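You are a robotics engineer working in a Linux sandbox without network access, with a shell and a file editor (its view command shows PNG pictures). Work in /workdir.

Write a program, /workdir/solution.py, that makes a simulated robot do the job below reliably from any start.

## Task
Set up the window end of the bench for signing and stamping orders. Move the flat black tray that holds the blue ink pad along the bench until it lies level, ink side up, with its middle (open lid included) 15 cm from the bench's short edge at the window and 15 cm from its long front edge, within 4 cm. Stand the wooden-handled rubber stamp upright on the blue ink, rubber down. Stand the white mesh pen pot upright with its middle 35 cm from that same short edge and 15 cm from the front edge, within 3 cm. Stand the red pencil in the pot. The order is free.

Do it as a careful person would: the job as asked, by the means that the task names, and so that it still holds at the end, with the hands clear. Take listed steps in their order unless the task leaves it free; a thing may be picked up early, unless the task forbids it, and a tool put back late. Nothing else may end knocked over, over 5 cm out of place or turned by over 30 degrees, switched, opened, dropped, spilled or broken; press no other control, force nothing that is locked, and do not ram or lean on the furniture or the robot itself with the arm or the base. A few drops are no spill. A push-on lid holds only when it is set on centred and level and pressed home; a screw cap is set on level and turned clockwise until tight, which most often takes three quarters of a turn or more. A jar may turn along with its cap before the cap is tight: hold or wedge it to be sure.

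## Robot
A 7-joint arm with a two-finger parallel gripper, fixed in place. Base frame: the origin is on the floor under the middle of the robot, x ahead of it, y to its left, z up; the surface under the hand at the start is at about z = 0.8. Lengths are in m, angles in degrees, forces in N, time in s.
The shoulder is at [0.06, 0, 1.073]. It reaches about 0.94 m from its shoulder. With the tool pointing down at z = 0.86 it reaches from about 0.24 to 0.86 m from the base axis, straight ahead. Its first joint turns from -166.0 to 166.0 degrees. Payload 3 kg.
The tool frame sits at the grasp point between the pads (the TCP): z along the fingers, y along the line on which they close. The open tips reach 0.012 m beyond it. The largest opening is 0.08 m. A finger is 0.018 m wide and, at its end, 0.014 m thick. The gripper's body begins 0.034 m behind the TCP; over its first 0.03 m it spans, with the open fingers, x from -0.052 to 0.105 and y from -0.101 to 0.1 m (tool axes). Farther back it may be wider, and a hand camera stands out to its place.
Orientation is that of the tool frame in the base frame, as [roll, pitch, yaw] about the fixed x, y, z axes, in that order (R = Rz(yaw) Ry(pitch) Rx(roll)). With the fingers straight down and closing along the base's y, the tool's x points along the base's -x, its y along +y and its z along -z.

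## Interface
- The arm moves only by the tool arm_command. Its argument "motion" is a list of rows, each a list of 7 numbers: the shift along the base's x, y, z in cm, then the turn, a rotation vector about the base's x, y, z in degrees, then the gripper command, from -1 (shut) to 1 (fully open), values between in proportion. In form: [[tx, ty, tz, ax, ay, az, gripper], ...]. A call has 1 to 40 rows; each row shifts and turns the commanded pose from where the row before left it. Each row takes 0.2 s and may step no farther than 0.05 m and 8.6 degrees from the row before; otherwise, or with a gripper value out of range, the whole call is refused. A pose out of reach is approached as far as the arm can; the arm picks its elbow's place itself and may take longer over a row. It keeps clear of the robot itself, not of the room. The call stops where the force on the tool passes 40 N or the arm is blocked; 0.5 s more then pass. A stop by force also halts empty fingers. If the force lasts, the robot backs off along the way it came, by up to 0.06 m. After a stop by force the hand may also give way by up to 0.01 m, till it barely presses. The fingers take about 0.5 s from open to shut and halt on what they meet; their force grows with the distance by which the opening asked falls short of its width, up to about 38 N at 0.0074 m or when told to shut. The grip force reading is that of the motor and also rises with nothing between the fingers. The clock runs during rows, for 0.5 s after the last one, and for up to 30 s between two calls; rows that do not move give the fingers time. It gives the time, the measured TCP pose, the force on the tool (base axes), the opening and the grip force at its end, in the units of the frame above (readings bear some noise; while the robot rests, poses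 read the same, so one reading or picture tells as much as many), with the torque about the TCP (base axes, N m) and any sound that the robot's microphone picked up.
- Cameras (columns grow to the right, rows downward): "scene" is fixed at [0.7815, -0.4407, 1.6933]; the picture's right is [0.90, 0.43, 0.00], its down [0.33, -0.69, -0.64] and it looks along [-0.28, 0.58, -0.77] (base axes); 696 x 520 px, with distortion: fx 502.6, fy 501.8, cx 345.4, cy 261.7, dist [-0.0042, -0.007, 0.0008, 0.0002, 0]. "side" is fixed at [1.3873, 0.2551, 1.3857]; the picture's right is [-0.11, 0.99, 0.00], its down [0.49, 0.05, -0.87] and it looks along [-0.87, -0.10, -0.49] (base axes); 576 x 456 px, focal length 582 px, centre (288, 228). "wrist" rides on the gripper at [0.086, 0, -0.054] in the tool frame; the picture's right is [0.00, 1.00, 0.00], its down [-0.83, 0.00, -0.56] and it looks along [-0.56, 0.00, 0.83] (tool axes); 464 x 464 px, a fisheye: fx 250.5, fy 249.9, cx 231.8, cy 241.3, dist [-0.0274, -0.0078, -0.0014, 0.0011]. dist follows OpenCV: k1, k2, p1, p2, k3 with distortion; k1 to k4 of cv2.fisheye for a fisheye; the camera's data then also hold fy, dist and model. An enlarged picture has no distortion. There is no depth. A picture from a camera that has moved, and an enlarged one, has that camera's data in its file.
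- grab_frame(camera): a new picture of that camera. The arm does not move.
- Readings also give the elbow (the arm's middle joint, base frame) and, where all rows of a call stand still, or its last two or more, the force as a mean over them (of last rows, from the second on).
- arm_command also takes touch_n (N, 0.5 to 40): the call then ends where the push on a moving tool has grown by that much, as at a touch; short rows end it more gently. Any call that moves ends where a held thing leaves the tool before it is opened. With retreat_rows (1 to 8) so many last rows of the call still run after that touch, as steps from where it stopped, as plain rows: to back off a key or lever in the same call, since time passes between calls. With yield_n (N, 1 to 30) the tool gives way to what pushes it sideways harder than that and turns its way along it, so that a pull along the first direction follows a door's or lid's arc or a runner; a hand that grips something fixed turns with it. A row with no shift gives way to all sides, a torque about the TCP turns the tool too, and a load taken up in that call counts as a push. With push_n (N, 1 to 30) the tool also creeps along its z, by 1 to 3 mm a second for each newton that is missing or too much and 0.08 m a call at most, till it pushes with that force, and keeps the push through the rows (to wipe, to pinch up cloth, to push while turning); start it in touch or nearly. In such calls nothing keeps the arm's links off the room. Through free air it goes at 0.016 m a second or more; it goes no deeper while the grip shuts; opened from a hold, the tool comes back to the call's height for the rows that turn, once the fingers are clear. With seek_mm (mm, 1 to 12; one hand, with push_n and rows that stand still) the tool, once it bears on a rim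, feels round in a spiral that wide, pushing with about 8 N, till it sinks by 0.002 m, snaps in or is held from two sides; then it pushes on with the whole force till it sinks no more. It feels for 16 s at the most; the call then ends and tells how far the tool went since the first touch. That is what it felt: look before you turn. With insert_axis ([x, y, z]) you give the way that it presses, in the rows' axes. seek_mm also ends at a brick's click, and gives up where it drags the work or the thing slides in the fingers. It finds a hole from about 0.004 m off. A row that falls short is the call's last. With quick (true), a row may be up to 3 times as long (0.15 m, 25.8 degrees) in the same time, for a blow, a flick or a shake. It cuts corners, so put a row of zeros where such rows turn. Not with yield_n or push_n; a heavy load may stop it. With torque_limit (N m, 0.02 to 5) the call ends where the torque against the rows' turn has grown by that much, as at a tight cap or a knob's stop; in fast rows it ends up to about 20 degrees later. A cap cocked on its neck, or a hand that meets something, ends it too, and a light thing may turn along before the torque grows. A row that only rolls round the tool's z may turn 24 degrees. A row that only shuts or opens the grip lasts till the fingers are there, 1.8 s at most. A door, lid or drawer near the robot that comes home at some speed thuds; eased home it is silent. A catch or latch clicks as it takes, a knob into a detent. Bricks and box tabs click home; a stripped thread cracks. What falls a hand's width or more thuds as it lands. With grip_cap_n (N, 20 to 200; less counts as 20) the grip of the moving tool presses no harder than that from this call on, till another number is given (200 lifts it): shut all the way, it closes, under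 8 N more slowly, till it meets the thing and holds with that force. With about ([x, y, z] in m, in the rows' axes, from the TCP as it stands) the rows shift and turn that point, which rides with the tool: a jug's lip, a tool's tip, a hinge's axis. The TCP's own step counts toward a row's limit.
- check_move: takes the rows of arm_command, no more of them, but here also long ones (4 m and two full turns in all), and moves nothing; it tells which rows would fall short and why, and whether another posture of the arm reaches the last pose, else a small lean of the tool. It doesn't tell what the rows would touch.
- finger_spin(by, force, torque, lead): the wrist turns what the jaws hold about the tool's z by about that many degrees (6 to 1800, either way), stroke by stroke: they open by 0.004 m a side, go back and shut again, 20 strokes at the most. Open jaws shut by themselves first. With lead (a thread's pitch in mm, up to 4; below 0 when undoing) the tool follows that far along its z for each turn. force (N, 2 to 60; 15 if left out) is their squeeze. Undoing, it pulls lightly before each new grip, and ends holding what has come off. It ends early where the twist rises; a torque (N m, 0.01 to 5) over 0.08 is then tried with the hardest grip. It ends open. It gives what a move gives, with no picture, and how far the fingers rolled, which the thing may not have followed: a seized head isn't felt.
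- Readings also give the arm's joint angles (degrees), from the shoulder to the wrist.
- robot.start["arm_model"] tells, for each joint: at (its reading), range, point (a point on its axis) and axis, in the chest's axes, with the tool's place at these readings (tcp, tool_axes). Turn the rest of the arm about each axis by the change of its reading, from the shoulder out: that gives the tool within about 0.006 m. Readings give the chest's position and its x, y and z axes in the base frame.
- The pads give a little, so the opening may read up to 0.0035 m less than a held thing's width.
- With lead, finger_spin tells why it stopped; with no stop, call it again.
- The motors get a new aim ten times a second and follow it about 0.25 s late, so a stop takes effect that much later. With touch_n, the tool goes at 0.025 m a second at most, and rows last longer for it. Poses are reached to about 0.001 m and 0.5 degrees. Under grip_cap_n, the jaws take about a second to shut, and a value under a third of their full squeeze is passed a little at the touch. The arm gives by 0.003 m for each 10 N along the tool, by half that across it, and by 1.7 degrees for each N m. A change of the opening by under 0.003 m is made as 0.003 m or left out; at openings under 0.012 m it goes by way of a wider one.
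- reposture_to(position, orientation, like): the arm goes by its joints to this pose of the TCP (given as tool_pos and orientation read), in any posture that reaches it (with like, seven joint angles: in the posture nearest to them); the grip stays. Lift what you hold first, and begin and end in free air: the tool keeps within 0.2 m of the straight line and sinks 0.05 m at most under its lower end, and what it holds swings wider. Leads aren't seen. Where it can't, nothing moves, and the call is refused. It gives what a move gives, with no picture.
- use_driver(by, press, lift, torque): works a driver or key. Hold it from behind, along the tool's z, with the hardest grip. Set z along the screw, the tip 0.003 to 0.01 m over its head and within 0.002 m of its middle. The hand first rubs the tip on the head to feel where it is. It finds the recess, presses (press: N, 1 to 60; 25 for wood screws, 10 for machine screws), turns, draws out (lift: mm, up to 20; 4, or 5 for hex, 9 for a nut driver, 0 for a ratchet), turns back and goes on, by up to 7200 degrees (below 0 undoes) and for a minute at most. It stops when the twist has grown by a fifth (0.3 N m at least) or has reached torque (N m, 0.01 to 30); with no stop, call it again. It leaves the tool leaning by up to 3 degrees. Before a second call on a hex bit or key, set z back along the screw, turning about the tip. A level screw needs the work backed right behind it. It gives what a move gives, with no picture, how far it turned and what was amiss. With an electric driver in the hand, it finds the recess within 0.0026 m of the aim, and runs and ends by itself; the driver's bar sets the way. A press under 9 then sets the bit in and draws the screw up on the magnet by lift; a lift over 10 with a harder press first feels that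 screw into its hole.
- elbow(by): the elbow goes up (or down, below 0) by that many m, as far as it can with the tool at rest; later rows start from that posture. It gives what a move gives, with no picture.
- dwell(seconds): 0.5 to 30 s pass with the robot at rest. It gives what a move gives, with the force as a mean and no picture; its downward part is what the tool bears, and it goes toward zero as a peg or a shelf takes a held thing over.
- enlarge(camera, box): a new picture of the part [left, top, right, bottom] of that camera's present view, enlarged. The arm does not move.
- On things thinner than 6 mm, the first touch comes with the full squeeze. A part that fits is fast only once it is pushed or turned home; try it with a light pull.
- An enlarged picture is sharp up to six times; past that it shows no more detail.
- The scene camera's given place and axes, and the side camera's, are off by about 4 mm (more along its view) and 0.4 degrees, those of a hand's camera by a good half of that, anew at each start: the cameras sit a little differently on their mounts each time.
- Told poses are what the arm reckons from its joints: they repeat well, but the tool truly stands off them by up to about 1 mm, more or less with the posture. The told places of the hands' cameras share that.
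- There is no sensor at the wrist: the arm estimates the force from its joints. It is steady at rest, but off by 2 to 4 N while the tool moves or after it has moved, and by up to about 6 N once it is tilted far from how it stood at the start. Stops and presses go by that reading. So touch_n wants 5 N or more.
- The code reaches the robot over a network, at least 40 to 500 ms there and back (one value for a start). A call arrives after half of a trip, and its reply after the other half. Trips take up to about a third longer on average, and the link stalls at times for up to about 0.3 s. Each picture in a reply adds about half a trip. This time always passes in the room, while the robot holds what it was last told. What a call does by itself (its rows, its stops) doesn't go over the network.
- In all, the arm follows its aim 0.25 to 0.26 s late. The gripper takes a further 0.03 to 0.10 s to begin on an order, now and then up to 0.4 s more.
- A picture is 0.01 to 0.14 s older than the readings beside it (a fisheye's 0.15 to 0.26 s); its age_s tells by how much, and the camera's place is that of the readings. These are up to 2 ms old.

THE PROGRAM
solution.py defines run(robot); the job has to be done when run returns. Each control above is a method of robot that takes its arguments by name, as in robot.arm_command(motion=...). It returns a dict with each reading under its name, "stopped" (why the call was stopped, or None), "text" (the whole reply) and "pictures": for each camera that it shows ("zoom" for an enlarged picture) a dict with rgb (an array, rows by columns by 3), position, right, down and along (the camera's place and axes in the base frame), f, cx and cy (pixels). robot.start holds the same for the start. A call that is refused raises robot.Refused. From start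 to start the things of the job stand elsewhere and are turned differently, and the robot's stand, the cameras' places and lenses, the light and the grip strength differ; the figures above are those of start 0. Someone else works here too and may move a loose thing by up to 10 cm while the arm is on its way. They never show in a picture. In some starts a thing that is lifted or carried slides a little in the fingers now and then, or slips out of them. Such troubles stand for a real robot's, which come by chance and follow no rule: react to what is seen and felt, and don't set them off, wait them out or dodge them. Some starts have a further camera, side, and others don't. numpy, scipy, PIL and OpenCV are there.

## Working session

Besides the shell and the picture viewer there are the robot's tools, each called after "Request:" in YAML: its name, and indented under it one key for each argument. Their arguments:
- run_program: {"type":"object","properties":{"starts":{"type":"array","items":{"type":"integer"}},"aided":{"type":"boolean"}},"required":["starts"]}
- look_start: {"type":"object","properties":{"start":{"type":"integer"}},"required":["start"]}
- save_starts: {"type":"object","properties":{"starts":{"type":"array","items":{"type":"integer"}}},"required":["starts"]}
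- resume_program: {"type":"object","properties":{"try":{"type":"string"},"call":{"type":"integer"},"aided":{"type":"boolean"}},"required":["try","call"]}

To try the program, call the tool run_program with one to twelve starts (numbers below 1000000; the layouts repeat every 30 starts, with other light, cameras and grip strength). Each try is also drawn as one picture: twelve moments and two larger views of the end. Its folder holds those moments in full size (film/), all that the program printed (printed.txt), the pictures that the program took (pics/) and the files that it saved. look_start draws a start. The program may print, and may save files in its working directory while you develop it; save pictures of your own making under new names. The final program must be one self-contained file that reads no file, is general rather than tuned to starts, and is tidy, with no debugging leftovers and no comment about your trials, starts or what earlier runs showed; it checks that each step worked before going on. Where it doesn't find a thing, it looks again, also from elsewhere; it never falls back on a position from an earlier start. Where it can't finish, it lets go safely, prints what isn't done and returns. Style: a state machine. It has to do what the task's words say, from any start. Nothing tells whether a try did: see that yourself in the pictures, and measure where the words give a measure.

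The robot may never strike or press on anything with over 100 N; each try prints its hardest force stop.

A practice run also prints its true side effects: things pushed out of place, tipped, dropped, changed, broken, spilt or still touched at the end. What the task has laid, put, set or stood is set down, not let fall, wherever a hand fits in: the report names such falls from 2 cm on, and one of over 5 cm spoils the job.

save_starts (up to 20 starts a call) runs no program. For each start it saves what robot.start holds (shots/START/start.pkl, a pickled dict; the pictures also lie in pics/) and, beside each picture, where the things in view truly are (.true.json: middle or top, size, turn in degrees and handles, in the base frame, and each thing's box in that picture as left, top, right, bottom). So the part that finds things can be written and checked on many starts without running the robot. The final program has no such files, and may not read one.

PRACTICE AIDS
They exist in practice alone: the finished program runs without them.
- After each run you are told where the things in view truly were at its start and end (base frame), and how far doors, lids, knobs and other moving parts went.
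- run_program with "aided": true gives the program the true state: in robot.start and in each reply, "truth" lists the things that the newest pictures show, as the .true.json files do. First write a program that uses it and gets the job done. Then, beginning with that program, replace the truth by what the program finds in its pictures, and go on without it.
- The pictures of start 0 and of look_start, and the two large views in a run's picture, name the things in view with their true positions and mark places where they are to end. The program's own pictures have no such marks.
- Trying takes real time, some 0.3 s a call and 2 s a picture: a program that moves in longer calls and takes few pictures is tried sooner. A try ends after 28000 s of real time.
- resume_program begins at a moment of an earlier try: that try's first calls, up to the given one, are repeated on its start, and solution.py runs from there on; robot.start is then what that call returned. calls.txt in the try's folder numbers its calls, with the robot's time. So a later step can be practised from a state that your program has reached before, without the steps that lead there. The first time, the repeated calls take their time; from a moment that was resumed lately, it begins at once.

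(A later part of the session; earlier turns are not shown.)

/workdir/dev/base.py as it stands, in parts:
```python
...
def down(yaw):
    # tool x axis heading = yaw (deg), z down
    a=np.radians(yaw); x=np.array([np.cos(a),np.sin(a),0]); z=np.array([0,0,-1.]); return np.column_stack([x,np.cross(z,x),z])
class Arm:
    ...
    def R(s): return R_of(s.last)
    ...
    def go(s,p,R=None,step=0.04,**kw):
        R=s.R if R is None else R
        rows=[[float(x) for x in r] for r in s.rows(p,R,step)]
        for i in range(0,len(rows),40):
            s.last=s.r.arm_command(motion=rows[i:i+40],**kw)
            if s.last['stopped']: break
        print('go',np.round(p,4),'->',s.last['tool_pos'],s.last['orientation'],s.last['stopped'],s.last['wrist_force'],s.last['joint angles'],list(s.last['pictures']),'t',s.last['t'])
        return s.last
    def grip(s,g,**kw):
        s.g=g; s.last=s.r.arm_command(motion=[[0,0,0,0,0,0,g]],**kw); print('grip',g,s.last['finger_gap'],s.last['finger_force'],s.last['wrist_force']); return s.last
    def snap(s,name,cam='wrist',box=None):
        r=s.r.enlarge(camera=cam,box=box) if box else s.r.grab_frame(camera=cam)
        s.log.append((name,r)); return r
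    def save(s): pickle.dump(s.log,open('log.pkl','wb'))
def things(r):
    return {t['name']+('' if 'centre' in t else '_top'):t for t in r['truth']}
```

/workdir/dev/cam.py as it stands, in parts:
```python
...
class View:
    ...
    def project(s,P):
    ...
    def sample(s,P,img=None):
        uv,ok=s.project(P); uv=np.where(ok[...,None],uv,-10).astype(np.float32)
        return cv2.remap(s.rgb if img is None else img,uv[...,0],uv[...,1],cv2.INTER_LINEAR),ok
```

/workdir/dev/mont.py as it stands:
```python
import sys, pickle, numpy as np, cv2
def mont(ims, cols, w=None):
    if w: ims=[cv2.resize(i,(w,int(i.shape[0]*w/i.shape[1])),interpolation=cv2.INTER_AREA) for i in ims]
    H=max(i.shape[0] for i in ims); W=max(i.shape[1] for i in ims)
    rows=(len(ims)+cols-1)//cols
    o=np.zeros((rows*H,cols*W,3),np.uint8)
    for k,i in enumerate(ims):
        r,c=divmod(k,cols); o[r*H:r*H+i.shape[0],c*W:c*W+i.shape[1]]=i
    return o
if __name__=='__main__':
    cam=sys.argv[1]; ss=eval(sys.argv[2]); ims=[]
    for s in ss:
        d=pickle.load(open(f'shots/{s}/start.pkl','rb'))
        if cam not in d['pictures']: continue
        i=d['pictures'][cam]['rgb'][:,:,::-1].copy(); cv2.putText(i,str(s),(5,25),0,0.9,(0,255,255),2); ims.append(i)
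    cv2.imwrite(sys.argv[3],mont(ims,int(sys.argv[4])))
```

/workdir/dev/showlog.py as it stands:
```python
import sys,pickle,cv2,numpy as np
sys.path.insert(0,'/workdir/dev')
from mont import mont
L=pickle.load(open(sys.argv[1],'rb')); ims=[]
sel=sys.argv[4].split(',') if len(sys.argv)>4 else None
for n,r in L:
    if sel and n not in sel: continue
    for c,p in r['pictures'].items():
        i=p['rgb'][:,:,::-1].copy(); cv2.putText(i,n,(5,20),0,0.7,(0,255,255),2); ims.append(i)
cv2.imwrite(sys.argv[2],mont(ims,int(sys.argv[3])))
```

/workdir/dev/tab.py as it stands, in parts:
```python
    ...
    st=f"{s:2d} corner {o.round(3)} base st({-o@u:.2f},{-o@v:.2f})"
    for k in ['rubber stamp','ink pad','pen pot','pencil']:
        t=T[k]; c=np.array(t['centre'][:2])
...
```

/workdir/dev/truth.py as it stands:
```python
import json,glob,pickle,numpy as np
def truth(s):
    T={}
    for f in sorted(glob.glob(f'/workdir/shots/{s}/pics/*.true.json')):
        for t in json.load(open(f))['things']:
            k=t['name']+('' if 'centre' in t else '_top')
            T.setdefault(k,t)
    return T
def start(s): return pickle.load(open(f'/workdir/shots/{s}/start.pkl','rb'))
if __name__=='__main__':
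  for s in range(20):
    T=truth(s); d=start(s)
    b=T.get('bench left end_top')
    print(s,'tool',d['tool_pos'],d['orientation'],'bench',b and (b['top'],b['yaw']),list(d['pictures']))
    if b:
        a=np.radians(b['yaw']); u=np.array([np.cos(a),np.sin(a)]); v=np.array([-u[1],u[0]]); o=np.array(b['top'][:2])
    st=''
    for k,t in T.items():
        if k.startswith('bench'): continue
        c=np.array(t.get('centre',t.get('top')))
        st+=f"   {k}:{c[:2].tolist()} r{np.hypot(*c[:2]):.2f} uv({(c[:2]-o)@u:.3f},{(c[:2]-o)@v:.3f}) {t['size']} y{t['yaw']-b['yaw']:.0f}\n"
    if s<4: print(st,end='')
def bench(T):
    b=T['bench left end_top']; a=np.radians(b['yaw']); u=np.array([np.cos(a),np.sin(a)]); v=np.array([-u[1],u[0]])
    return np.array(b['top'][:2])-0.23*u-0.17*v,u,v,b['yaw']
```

View /workdir/dev/m1.png

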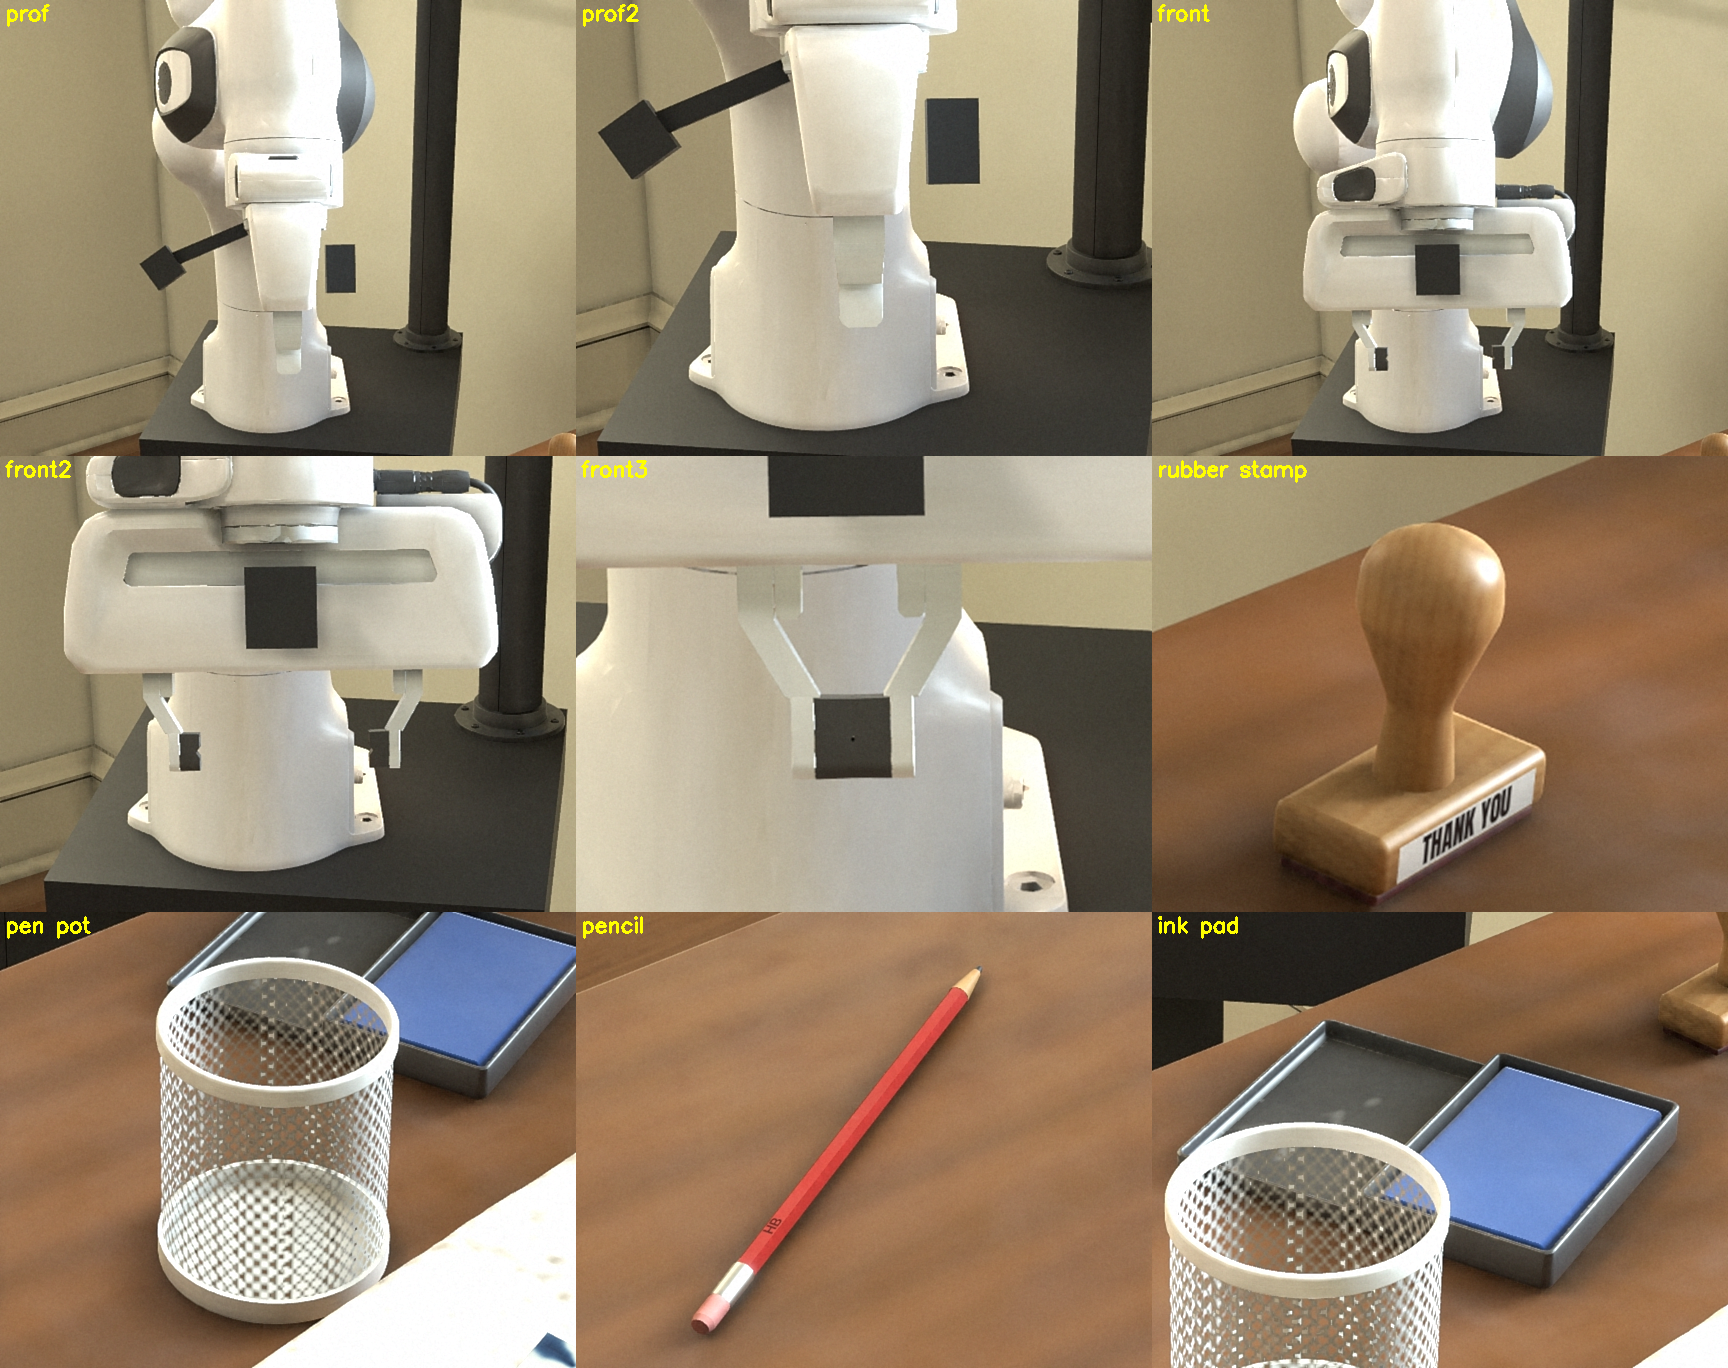

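```bash
cd /workdir; cat > dev/prof.py <<'E'
import sys; sys.path.insert(0,'dev')
from truth import *; from cam import *; from mont import mont
L=dict(pickle.load(open('runs/003_start0/log.pkl','rb')))
ims=[]
def plane(V,o,a,b,ar,br,res,step):
    A,B=np.meshgrid(np.arange(*ar,res),np.arange(*br,res))
    i=V.sample(o+A[...,None]*a+B[...,None]*b)[0][:,:,::-1].copy(); j=i.copy()
    for x in np.arange(np.ceil(ar[0]/step)*step,ar[1],step):
        c=int(round((x-ar[0])/res)); cv2.line(j,(c,0),(c,j.shape[0]),(0,255,0),1); cv2.putText(i,f'{x*100:.0f}',(c+1,12),0,0.4,(0,255,255),1);cv2.putText(j,f'{x*100:.0f}',(c+1,12),0,0.4,(0,255,255),1)
    for y in np.arange(np.ceil(br[0]/step)*step,br[1],step):
        c=int(round((y-br[0])/res)); cv2.line(j,(0,c),(j.shape[1],c),(0,255,0),1); cv2.putText(i,f'{y*100:.0f}',(0,c-1),0,0.4,(0,255,255),1);cv2.putText(j,f'{y*100:.0f}',(0,c-1),0,0.4,(0,255,255),1)
    return cv2.addWeighted(i,.7,j,.3,0)
r=L['prof']; p,R,q=r['tool']; V=View(r['pictures']['zoom']); ims.append(plane(V,p,R[:,0],R[:,2],(-0.14,0.14),(-0.27,0.03),0.0004,0.02))
r=L['front']; p,R,q=r['tool']; V=View(r['pictures']['zoom']); ims.append(plane(V,p,R[:,1],R[:,2],(-0.14,0.14),(-0.27,0.03),0.0004,0.02))
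r=L['front3']; p,R,q=r['tool']; V=View(r['pictures']['zoom']); ims.append(plane(V,p,R[:,1],R[:,2],(-0.035,0.035),(-0.05,0.025),0.0001,0.01))
r=L['rubber stamp']; V=View(r['pictures']['zoom']); o=np.array([0.362,0.327,0.8]); d=o-V.c; d[2]=0; d/=np.linalg.norm(d); a=np.cross(d,[0,0,1])
ims.append(plane(V,o,a,np.array([0,0,-1.]),(-0.045,0.045),(-0.09,0.01),0.00014,0.01))
r=L['pen pot']; V=View(r['pictures']['zoom']); o=np.array([0.653,0.19,0.8]); d=o-V.c; d[2]=0; d/=np.linalg.norm(d); a=np.cross(d,[0,0,1])
ims.append(plane(V,o,a,np.array([0,0,-1.]),(-0.06,0.06),(-0.13,0.02),0.0002,0.01))
r=L['pencil']; V=View(r['pictures']['zoom']); o=np.array([0.787,-0.062,0.804]); y=np.radians(171); a=np.array([np.cos(y),np.sin(y),0])
ims.append(plane(V,o,a,np.cross(a,[0,0,1]),(-0.1,0.1),(-0.03,0.03),0.0003,0.01))
cv2.imwrite('dev/m1.png',mont(ims,3))
E
python3 dev/prof.py
```

```text
(no output)
```

View /workdir/dev/m1.png

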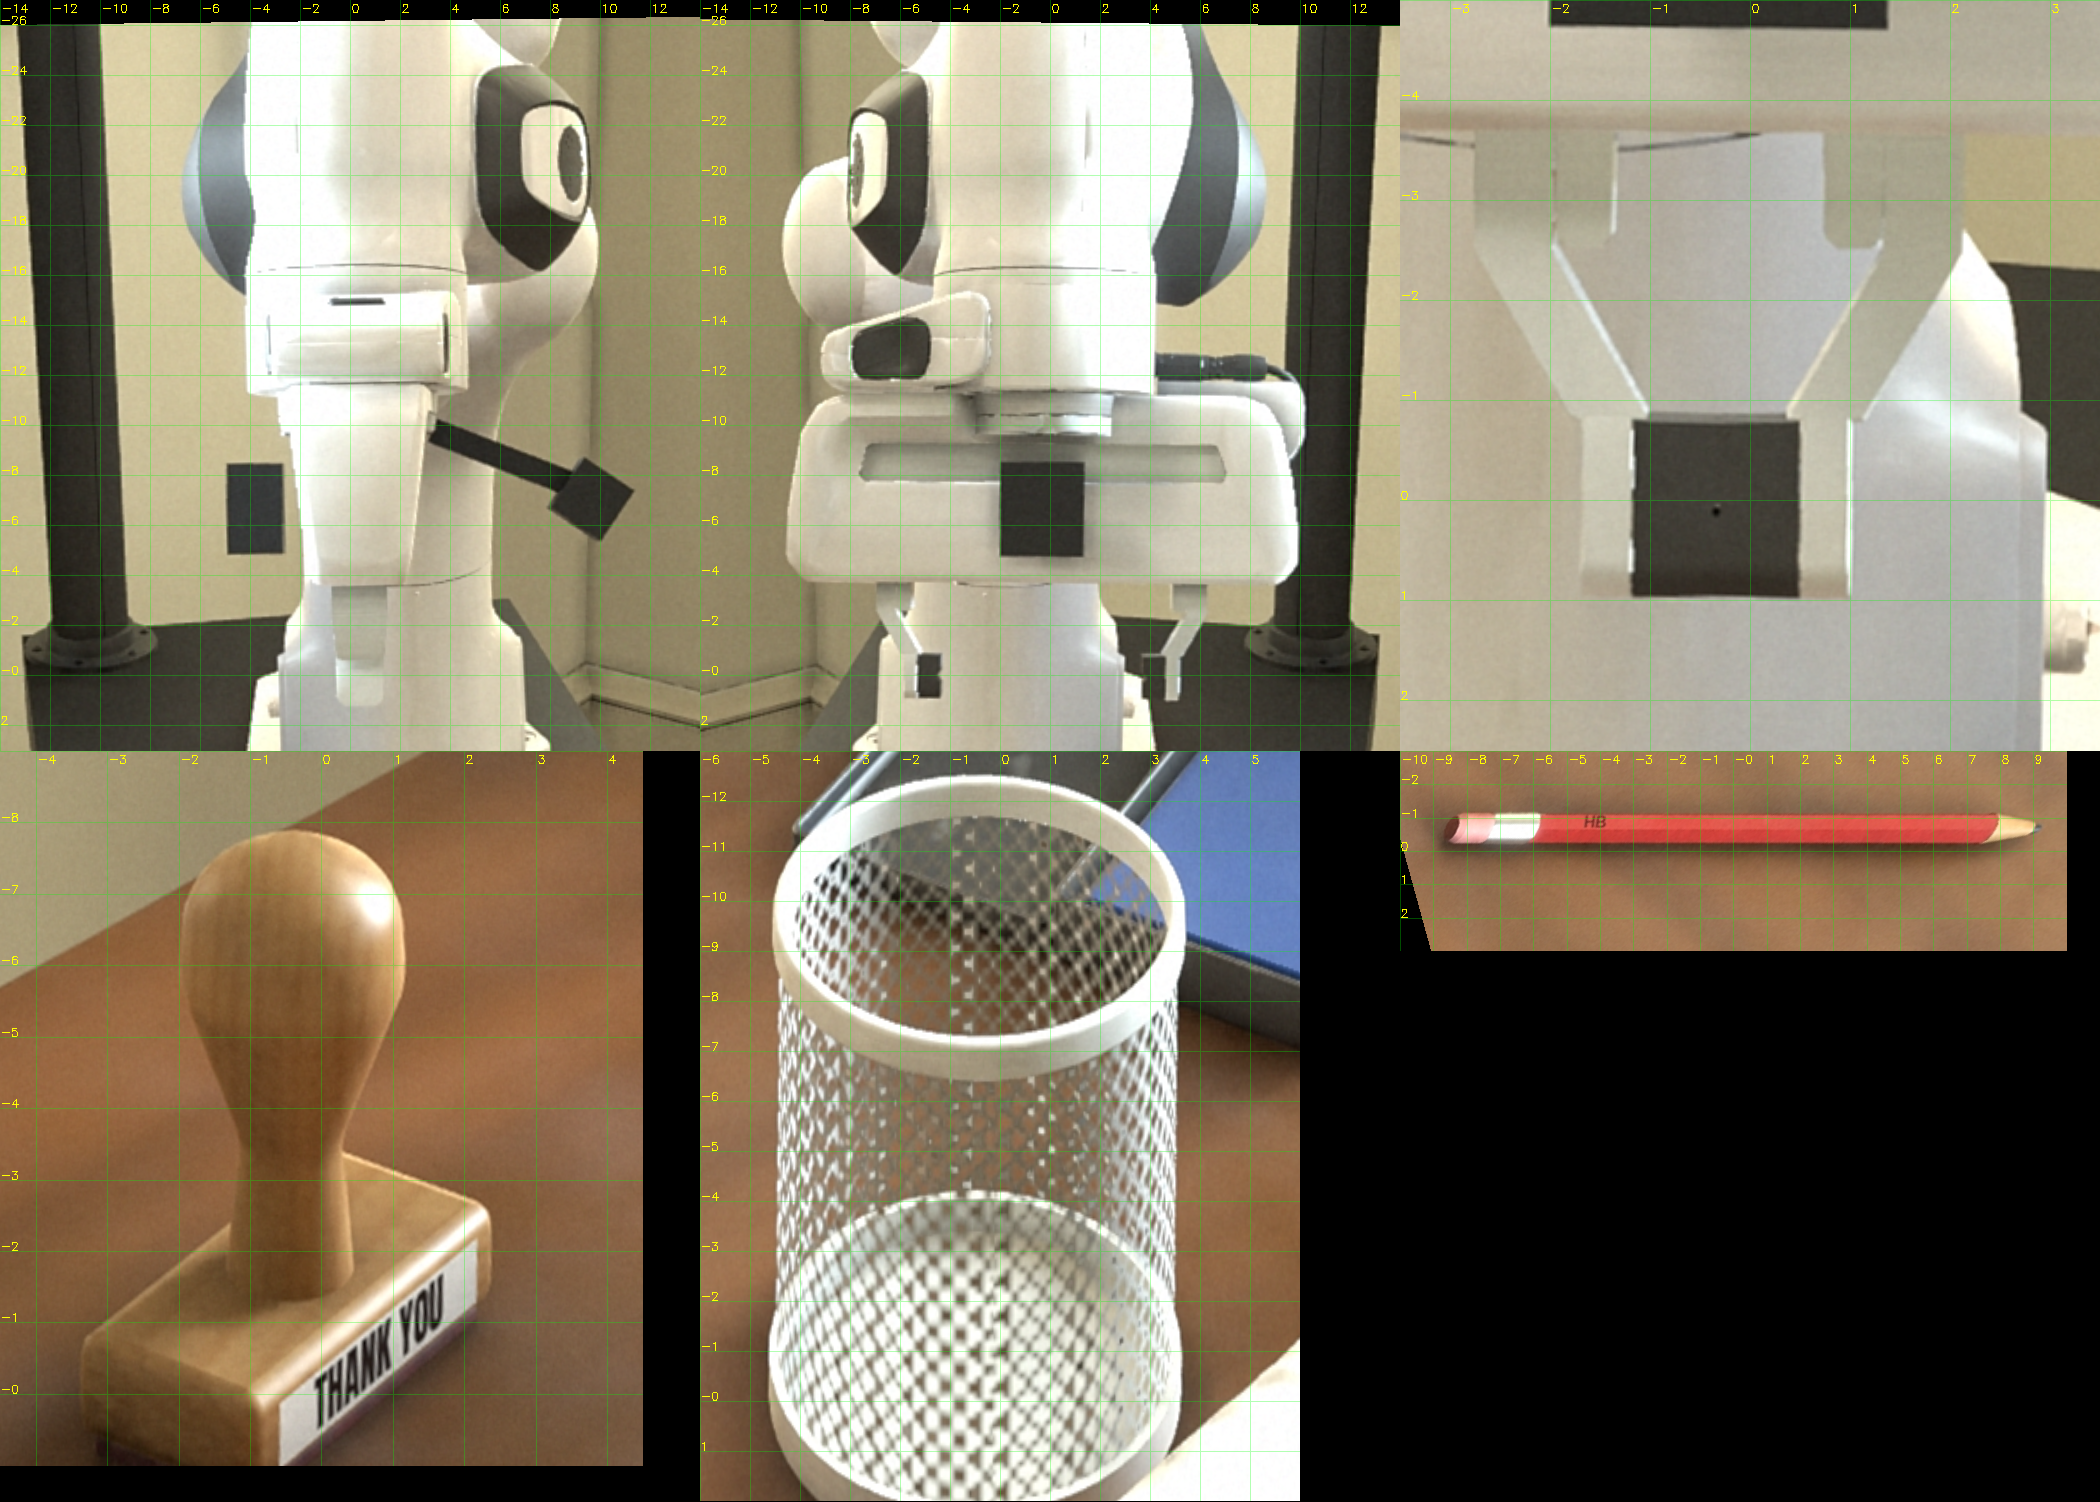

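```bash
cd /workdir; cat dev/base.py dev/cam.py > solution.py; cat >> solution.py <<'E'
def zoom_at(a,name,cam,P,half):
    V=View(a.r.start['pictures'][cam]); uv,_=V.project(np.array(P)); d=np.linalg.norm(np.array(P)-V.c); h=half/d*V.f[0]
    H,W=V.rgb.shape[:2]
    b=[int(max(0,uv[0]-h)),int(max(0,uv[1]-h)),int(min(W,uv[0]+h)),int(min(H,uv[1]+h))]
    r=a.snap(name,cam,b); r['tool']=(a.p,a.R,a.last['joint angles']); return r
def gv(w): return w/0.04-1
def run(robot):
    a=Arm(robot); T=things(robot.start)
    b=T['bench left end_top']; by=b['yaw']; an=np.radians(by); u=np.array([np.cos(an),np.sin(an),0]); v=np.array([-u[1],u[0],0]); o=np.array(b['top'])-0.23*u-0.17*v
    B=lambda s,t,h: o+s*u+t*v+[0,0,h]
    up=np.array([0,0,1.])
    def tr(n): 
        r=a.snap(n); t=things(r); print('  truth',n,{k:(x.get('centre'),x['yaw'],x.get('tilt')) for k,x in t.items() if k in('ink pad','rubber stamp','pen pot','pencil')}); return t
    def carry(src,dst,R,R2=None,w=0.06,touch=True,name=''):
        a.g=gv(w); a.go(src+0.1*up,R); a.go(src,step=0.02); a.grip(-1); a.go(src+0.015*up,step=0.005); tr(name+' lifted')
        a.go(dst+0.015*up,R2,step=0.02); print(a.last['finger_gap'],a.last['finger_force']); tr(name+' over')
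        a.go(dst-0.01*up,step=0.003,touch_n=5); a.grip(gv(w)); a.go(a.p+0.1*up); tr(name+' set')
    st=np.array(T['rubber stamp']['centre']); st[2]=0.861
    carry(st,B(0.26,0.30,0.061),down(by+270),name='stamp')
    pad=np.array(T['ink pad']['centre']); ink=np.array(T['ink pad_top']['top']); e=(ink-pad)*[1,1,0]; e/=np.linalg.norm(e); f=np.cross(e,up)
    # side wall of the lid nearest the window
    if f@u>0: f=-f
    g=pad-0.036*e+0.054*f; g[2]=0.8175
    yaw=np.degrees(np.arctan2(-e[1],-e[0]))
    a.g=gv(0.03); a.go(g+0.12*up,down(yaw)); a.go(g+0.01*up); a.go(g-0.006*up,step=0.003,touch_n=5); a.go(a.p+0.001*up); a.grip(-1); tr('tray held')
    d=B(0.15,0.15,0)-pad; d[2]=0
    a.go(a.p+d,step=0.015); print(a.last['finger_gap']); t=tr('tray there'); a.grip(gv(0.03)); a.go(a.p+0.15*up); t=tr('tray set')
    ink=np.array(t['ink pad_top']['top']); ink[2]=0.875
    a.go(B(0.26,0.30,0.2),down(by+270))
    carry(B(0.26,0.30,0.061),ink,down(by+270),down(by+270+15),name='stamp2')
    pot=np.array(T['pen pot']['centre']); g=pot-0.0385*u; g[2]=0.888; h=B(0.35,0.15,0.088)-0.0385*u
    a.go(B(0.4,0.15,0.2))
    carry(g,h,down(by+270),w=0.03,name='pot')
    pen=np.array(T['pencil']['centre']); an=np.radians(T['pencil']['yaw']); e=np.array([np.cos(an),np.sin(an),0])
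    if e@pen<0: e=-e
    al=np.radians(20); z=np.sin(al)*e-np.cos(al)*up; x=-(np.cos(al)*e+np.sin(al)*up); R=np.column_stack([x,np.cross(z,x),z])
    g=pen-0.055*e; g[2]=0.8+0.0155
    a.go(B(0.6,0.1,0.2)); a.g=gv(0.035); a.go(g+0.12*up,R); a.go(g+0.01*up); a.go(g-0.006*up,step=0.003,touch_n=5); a.go(a.p+0.001*up); a.grip(-1); 
    zoom_at(a,'pen grip','side',a.p,0.1)
    a.go(a.p+0.03*up); tr('pen lifted')
    axis=R.T@e; held=R.T@(pen+0.086*e-a.p+0.03*up)
    a.go(B(0.55,0.1,0.28))
    R2=Rot.from_rotvec(np.cross(up,e)*np.radians(65)).as_matrix()@R
    R2=Rot.from_euler('z',30,degrees=True).as_matrix()@R2
    a.go(a.p,R2); tr('pen turned'); ax=R2@axis; print(ax,held)
    tipgoal=B(0.35,0.15,0.004)+0.02*ax*[1,1,0]/np.linalg.norm(ax[:2])
    a.go(tipgoal-R2@held-0.13*ax); tr('pen over'); zoom_at(a,'pen over','scene',B(0.35,0.15,0.15),0.2)
    a.go(tipgoal-R2@held-0.01*ax,step=0.02); a.go(tipgoal-R2@held+0.01*ax,step=0.003,touch_n=5); tr('pen in'); zoom_at(a,'pen in','scene',B(0.35,0.15,0.15),0.2)
    a.grip(gv(0.04)); a.go(a.p-0.08*a.R[:,2]); a.go(a.p+0.08*up); tr('end');zoom_at(a,'end','scene',B(0.25,0.15,0.05),0.2)
    a.save()
E
```

```text
(no output)
```

Request:
run_program:
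  starts: [0]
  aided: true

```text
start 0: the program ran to its end; ended at 109 s after 70 calls; force stops 0; side effects: none; picture: runs/004_start0/film.png
truly, at the start (base frame, m): ink pad middle [0.475, 0.217, 0.808], turned 157.0 degrees; bench left end top [0.29, 0.488, 0.8], turned -45.0 degrees; rubber stamp middle [0.362, 0.327, 0.839], turned 142.0 degrees; ink pad top [0.49, 0.25, 0.814], turned 157.0 degrees; pen pot middle [0.653, 0.19, 0.849], turned -35.0 degrees; pencil middle [0.787, -0.062, 0.804], turned 171.0 degrees; measuring jug middle [0.403, 0.757, 0.872], turned 155.0 degrees
truly, at the end (base frame, m): ink pad middle [0.218, 0.53, 0.808], turned 155.0 degrees; bench left end top [0.29, 0.488, 0.8], turned -45.0 degrees; rubber stamp middle [0.229, 0.554, 0.853], turned 160.0 degrees; ink pad top [0.233, 0.562, 0.814], turned 155.0 degrees; pen pot middle [0.362, 0.391, 0.849], turned -34.0 degrees; pencil middle [0.348, 0.384, 0.876], turned -159.0 degrees; measuring jug middle [0.403, 0.757, 0.872], turned 155.0 degrees; wooden clapper middle [0.552, 0.721, 0.822], turned 48.0 degrees
truly, parts that move: water mist bottle trigger turns from 0 (shut) to 20 (open) degrees: -0 at the start, -0 to -0 on the way, -0 at the end
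7, 0.8447] [-179.9, 20.0, 171.1] None [-0.8, -2.3, 1.6] [29.6, 41.0, -33.0, 109.7, 48.8, 20.7, -28.1] [] t 88.7
  truth pen lifted {'ink pad': ([0.218, 0.53, 0.808], 155.0, 0), 'rubber stamp': ([0.229, 0.554, 0.853], 160.0, 0), 'pen pot': ([0.361, 0.39, 0.849], -35.0, 0), 'pencil': ([0.787, -0.062, 0.834], 171.0, 0)}
go [0.4668 0.2122 1.08  ] -> [0.4664, 0.213, 1.0801] [-179.7, 19.9, 171.1] None [0.3, -0.7, 1.7] [152.9, 39.9, -124.7, 144.9, 28.9, 46.2, 16.9] [] t 92.5
go [0.4664 0.213  1.0801] -> [0.4664, 0.2127, 1.0807] [-179.7, -45.1, -159.1] None [1.0, 1.3, -0.2] [149.4, -29.2, -112.3, 98.3, -11.2, 113.9, 23.6] [] t 95.3
  truth pen turned {'ink pad': ([0.218, 0.53, 0.808], 155.0, 0), 'rubber stamp': ([0.229, 0.554, 0.853], 160.0, 0), 'pen pot': ([0.361, 0.39, 0.849], -35.0, 0), 'pencil': ([0.478, 0.217, 1.027], -159.0, 65)}
[ 0.39454814  0.15145284 -0.90630779] [-0.12849272  0.00024965  0.05815423]
go [0.2817 0.3584 1.0538] -> [0.2818, 0.3584, 1.0534] [-179.8, -45.0, -159.2] None [3.0, 1.8, -0.5] [154.4, -17.9, -100.9, 117.2, 8.3, 96.6, 36.3] [] t 97.9
  truth pen over {'ink pad': ([0.218, 0.53, 0.808], 155.0, 0), 'rubber stamp': ([0.229, 0.554, 0.853], 160.0, 0), 'pen pot': ([0.361, 0.39, 0.849], -35.0, 0), 'pencil': ([0.294, 0.363, 0.999], -158.0, 65)}
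go [0.3291 0.3766 0.945 ] -> [0.3289, 0.3763, 0.9448] [-180.0, -45.0, -159.2] None [2.5, 2.3, 0.2] [163.8, -48.1, -107.6, 112.4, -15.8, 89.7, 49.6] [] t 101.0
go [0.337  0.3796 0.9269] -> [0.3334, 0.3781, 0.9367] [-180.0, -45.0, -159.2] stopped in row 5: the force on the tool changed by as much as was asked; the commanded pose now lies on the row's line, as far along as the tool got [2.9, 1.8, -0.2] [163.8, -51.5, -107.1, 111.4, -18.5, 90.1, 51.2] [] t 102.8
  truth pen in {'ink pad': ([0.218, 0.53, 0.808], 155.0, 0), 'rubber stamp': ([0.229, 0.554, 0.853], 160.0, 0), 'pen pot': ([0.362, 0.391, 0.849], -34.0, 0), 'pencil': ([0.346, 0.383, 0.883], -159.0, 64)}
grip 0.0 0.0399 0.0 [3.1, 1.8, 0.0]
go [0.3863 0.3983 0.9935] -> [0.3763, 0.3933, 0.9812] [180.0, -44.7, -159.3] None [2.4, 0.5, -0.2] [163.8, -72.7, -92.6, 97.9, -33.7, 107.0, 64.3] [] t 106.6
go [0.3763 0.3933 1.0612] -> [0.3775, 0.392, 1.0418] [179.9, -44.6, -159.7] None [2.2, 2.2, -0.2] [163.8, -60.8, -94.2, 95.4, -23.2, 108.0, 60.3] [] t 107.8
  truth end {'ink pad': ([0.218, 0.53, 0.808], 155.0, 0), 'rubber stamp': ([0.229, 0.554, 0.853], 160.0, 0), 'pen pot': ([0.362, 0.391, 0.849], -34.0, 0), 'pencil': ([0.348, 0.384, 0.876], -159.0, 55)}
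```

```bash
cd /workdir; cut -c1-260 runs/004_start0/printed.txt | sed 's/stopped in row \([0-9]*\): the force.*got/TOUCH/' | head -56; python3 dev/showlog.py runs/004_start0/log.pkl dev/m1.png 4 "stamp lifted,tray held,stamp2 over,stamp2 set,pot lifted,pot set,pen grip,pen lifted,pen over,pen in,end"
```

```text
go [0.362 0.327 0.961] -> [0.3617, 0.3263, 0.9608] [180.0, 0.2, -134.8] None [0.6, 0.1, 0.1] [62.5, -8.4, -15.5, 146.0, -3.4, 42.0, 4.6] [] t 2.3
go [0.362 0.327 0.861] -> [0.3624, 0.3271, 0.8609] [180.0, 0.2, -134.9] None [-0.3, 0.9, 1.9] [61.9, 6.5, -14.0, 148.1, 3.7, 25.5, -0.5] [] t 4.2
grip -1 0.0297 37.1 [0.0, 0.8, 1.7]
go [0.362 0.327 0.876] -> [0.3622, 0.327, 0.8761] [180.0, 0.2, -134.9] None [-1.1, 0.3, 0.6] [61.9, 3.9, -14.3, 148.1, 2.0, 27.9, 0.7] [] t 7.5
  truth stamp lifted {'ink pad': ([0.475, 0.217, 0.808], 157.0, 0), 'rubber stamp': ([0.362, 0.327, 0.854], 142.0, 0), 'pen pot': ([0.653, 0.19, 0.849], -35.0, 0), 'pencil': ([0.787, -0.062, 0.804], 171.0, 0)}
go [0.4031 0.5587 0.876 ] -> [0.4026, 0.5589, 0.8766] [-180.0, -0.1, -134.8] None [-0.1, -1.9, 0.5] [67.5, 32.6, -9.9, 102.8, 7.6, 45.5, 8.6] [] t 11.3
0.0276 37.7
  truth stamp over {'ink pad': ([0.475, 0.217, 0.808], 157.0, 0), 'rubber stamp': ([0.397, 0.552, 0.839], 144.0, 0), 'pen pot': ([0.653, 0.19, 0.849], -35.0, 0), 'pencil': ([0.787, -0.062, 0.804], 171.0, 0)}
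go [0.4031 0.5587 0.851 ] -> [0.4028, 0.5591, 0.8766] [-180.0, -0.1, -134.9] TOUCH [-0.1, -2.5, 2.5] [67.4, 32.6, -9.
grip 0.5 0.0595 0.1 [-0.2, -2.2, 2.0]
go [0.4028 0.559  0.9765] -> [0.4023, 0.5586, 0.9769] [-180.0, -0.1, -134.8] None [-1.4, -1.0, 2.1] [67.4, 24.0, -10.1, 100.1, 5.0, 56.4, 10.2] [] t 15.8
  truth stamp set {'ink pad': ([0.475, 0.217, 0.808], 157.0, 0), 'rubber stamp': ([0.397, 0.552, 0.839], 144.0, 0), 'pen pot': ([0.653, 0.19, 0.849], -35.0, 0), 'pencil': ([0.787, -0.062, 0.804], 171.0, 0)}
go [0.4109 0.2066 0.9375] -> [0.4115, 0.2069, 0.937] [179.9, 0.1, -114.6] None [0.6, -1.4, 1.0] [53.2, -11.9, -23.7, 153.5, -7.5, 37.7, -29.5] [] t 19.1
go [0.4109 0.2066 0.8275] -> [0.4112, 0.2067, 0.8274] [180.0, 0.1, -114.7] None [-0.2, -0.9, 1.2] [53.8, 8.4, -21.2, 154.5, 10.1, 17.8, -42.1] [] t 20.6
go [0.4109 0.2066 0.8115] -> [0.4104, 0.2066, 0.8166] [-179.9, 0.1, -114.7] TOUCH [-0.3, -0.5, 1.3] [52.8, 10.5, -19.
go [0.4104 0.2066 0.8176] -> [0.4105, 0.2069, 0.8178] [-179.9, 0.2, -114.6] None [0.1, 0.1, 1.3] [52.8, 10.3, -19.6, 154.3, 12.5, 16.2, -43.8] [] t 23.7
grip -1 0.0021 37.8 [0.1, 0.1, 1.3]
  truth tray held {'ink pad': ([0.474, 0.217, 0.808], 155.0, 0), 'rubber stamp': ([0.397, 0.552, 0.839], 144.0, 0), 'pen pot': ([0.653, 0.19, 0.849], -35.0, 0), 'pencil': ([0.787, -0.062, 0.804], 171.0, 0)}
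go [0.1548 0.5202 0.8177] -> [0.1546, 0.5196, 0.8174] [-180.0, 0.0, -114.7] None [0.4, -0.2, 1.3] [87.7, 22.7, -7.4, 131.4, 6.4, 26.2, 9.8] [] t 31.9
0.0021
  truth tray there {'ink pad': ([0.218, 0.53, 0.808], 155.0, 0), 'rubber stamp': ([0.397, 0.552, 0.839], 144.0, 0), 'pen pot': ([0.653, 0.19, 0.849], -35.0, 0), 'pencil': ([0.787, -0.062, 0.804], 171.0, 0)}
grip -0.25 0.0301 0.0 [-0.4, -0.1, 1.4]
go [0.1544 0.52   0.9674] -> [0.155, 0.5196, 0.9679] [-180.0, 0.1, -114.7] None [-0.6, -1.6, 0.2] [87.5, 4.3, -7.9, 129.6, 0.8, 46.0, 13.7] [] t 35.2
  truth tray set {'ink pad': ([0.218, 0.53, 0.808], 155.0, 0), 'rubber stamp': ([0.397, 0.552, 0.839], 144.0, 0), 'pen pot': ([0.653, 0.19, 0.849], -35.0, 0), 'pencil': ([0.787, -0.062, 0.804], 171.0, 0)}
go [0.4031 0.5587 1.    ] -> [0.4021, 0.5598, 0.999] [180.0, -0.2, -134.8] None [-0.9, 0.2, 0.5] [74.3, 23.5, -18.1, 98.4, 8.3, 59.6, 8.2] [] t 38.0
go [0.4031 0.5587 0.961 ] -> [0.4036, 0.5575, 0.9617] [-180.0, 0.1, -135.4] None [-0.6, 1.1, 0.3] [75.4, 26.0, -19.3, 100.9, 10.2, 54.8, 7.3] [] t 39.2
go [0.4031 0.5587 0.861 ] -> [0.4027, 0.5598, 0.8613] [-180.0, 0.1, -135.4] None [-0.3, 0.3, 1.4] [73.0, 34.9, -15.9, 102.6, 13.0, 44.2, 5.8] [] t 41.2
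grip -1 0.0297 37.9 [-0.4, 0.0, 1.4]
go [0.4031 0.5587 0.876 ] -> [0.4032, 0.5581, 0.8756] [-180.0, 0.1, -135.3] None [-0.2, 0.6, 0.3] [73.1, 33.2, -16.2, 102.9, 12.4, 45.5, 6.1] [] t 44.4
  truth stamp2 lifted {'ink pad': ([0.218, 0.53, 0.808], 155.0, 0), 'rubber stamp': ([0.397, 0.552, 0.854], 144.0, 0), 'pen pot': ([0.653, 0.19, 0.849], -35.0, 0), 'pencil': ([0.787, -0.062, 0.804], 171.0, 0)}
go [0.233 0.562 0.89 ] -> [0.2334, 0.5613, 0.8896] [-179.9, 0.3, -120.1] None [-0.4, -0.6, 0.9] [85.1, 21.4, -12.4, 119.3, 6.9, 39.7, 8.3] [] t 47.6
0.0297 38.2
  truth stamp2 over {'ink pad': ([0.218, 0.53, 0.808], 155.0, 0), 'rubber stamp': ([0.229, 0.553, 0.867], 160.0, 0), 'pen pot': ([0.653, 0.19, 0.849], -35.0, 0), 'pencil': ([0.787, -0.062, 0.804], 171.0, 0)}
go [0.233 0.562 0.865] -> [0.2334, 0.5625, 0.8751] [180.0, 0.2, -120.1] TOUCH [0.3, -2.4, 1.8] [84.6, 23.1, -11.8, 11
grip 0.5 0.0598 0.0 [0.1, -2.1, 1.1]
go [0.2334 0.5626 0.9751] -> [0.2332, 0.5621, 0.9755] [-179.9, 0.2, -120.1] None [0.6, 0.0, 1.5] [84.6, 13.1, -12.1, 116.7, 3.4, 50.3, 10.7] [] t 53.2
  truth stamp2 set {'ink pad': ([0.218, 0.53, 0.808], 155.0, 0), 'rubber stamp': ([0.229, 0.554, 0.853], 160.0, 0), 'pen pot': ([0.653, 0.19, 0.849], -35.0, 0), 'pencil': ([0.787, -0.062, 0.804], 171.0, 0)}
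go [0.3961 0.3536 1.    ] -> [0.3958, 0.3536, 0.9991] [179.9, 0.2, -120.0] None [0.6, -0.7, 1.1] [68.6, -5.4, -22.0, 135.9, -2.5, 48.9, -11.7] [] t 56.0
go [0.6258 0.2172 0.988 ] -> [0.6269, 0.2172, 0.9883] [180.0, 0.0, -134.8] None [0.0, -0.9, 1.0] [55.0, 18.3, -36.6, 111.3, 13.3, 54.6, -33.0] [] t 58.4
go [0.6258 0.2172 0.888 ] -> [0.6257, 0.2173, 0.8878] [180.0, -0.1, -134.8] None [-1.1, -1.2, 1.4] [50.6, 27.4, -30.8, 114.4, 20.1, 43.4, -37.4] [] t 60.5
grip -1 0.0038 38.1 [-1.1, -0.9, 1.7]
go [0.6258 0.2172 0.903 ] -> [0.6255, 0.2174, 0.9036] [179.9, 0.0, -134.8] None [-0.6, 0.2, 0.2] [51.0, 25.7, -31.5, 114.2, 18.8, 45.0, -36.6] [] t 63.4
  truth pot lifted {'ink pad': ([0.218, 0.53, 0.808], 155.0, 0), 'rubber stamp': ([0.229, 0.554, 0.853], 160.0, 0), 'pen pot': ([0.652, 0.192, 0.864], -35.0, 0), 'pencil': ([0.787, -0.062, 0.804], 171.0, 0)}
go [0.3335 0.4162 0.903 ] -> [0.3339, 0.415, 0.9027] [179.9, 0.0, -134.8] None [0.1, -0.3, 1.6] [79.6, 7.7, -22.7, 137.7, 5.3, 35.3, 7.6] [] t 68.3
0.0038 38.1
  truth pot over {'ink pad': ([0.218, 0.53, 0.808], 155.0, 0), 'rubber stamp': ([0.229, 0.554, 0.853], 160.0, 0), 'pen pot': ([0.361, 0.389, 0.864], -35.0, 0), 'pencil': ([0.787, -0.062, 0.804], 171.0, 0)}
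go [0.3335 0.4162 0.878 ] -> [0.3342, 0.4164, 0.8881] [179.9, 0.0, -134.8] TOUCH [0.9, -0.3, 4.6] [84.2, 10.3, -26.9,
grip -0.25 0.0297 0.1 [0.8, 0.3, 3.6]
go [0.3342 0.4164 0.9881] -> [0.3337, 0.4164, 0.9884] [180.0, 0.0, -134.8] None [0.2, -0.3, 0.6] [83.9, -2.5, -27.1, 134.4, -1.5, 47.8, 12.6] [] t 74.0
  truth pot set {'ink pad': ([0.218, 0.53, 0.808], 155.0, 0), 'rubber stamp': ([0.229, 0.554, 0.853], 160.0, 0), 'pen pot': ([0.361, 0.39, 0.849], -35.0, 0), 'pencil': ([0.787, -0.062, 0.804], 171.0, 0)}
go [0.5021 0.1769 1.    ] -> [0.5023, 0.1762, 1.0002] [179.9, 0.0, -134.8] None [-0.6, -0.9, 1.8] [68.1, -9.8, -45.9, 137.7, -9.1, 49.6, -16.7] [] t 77.1
go [ 0.7327 -0.0534  0.9355] -> [0.7325, -0.0516, 0.936] [-179.9, 20.1, 171.1] None [0.3, -2.4, 2.0] [37.9, 32.3, -43.6, 111.9, 39.4, 28.3, -20.8] [] t 80.5
go [ 0.7327 -0.0534  0.8255] -> [0.7327, -0.054, 0.8253] [-179.9, 20.2, 171.0] None [-1.7, -1.7, 1.5] [28.2, 43.2, -31.1, 108.8, 51.4, 19.1, -30.0] [] t 82.0
go [ 0.7327 -0.0534  0.8095] -> [0.7331, -0.0528, 0.815] [-179.9, 20.1, 171.1] TOUCH [-1.1, -1.2, 1.9] [27.4, 44.3, -
go [ 0.7331 -0.0528  0.816 ] -> [0.7335, -0.0534, 0.8149] [-179.9, 20.1, 171.1] None [-1.1, -1.8, 1.3] [27.3, 44.3, -29.9, 108.0, 52.0, 18.4, -30.6] [] t 85.9
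grip -1 0.0059 38.4 [-1.4, -2.0, 1.0]
```

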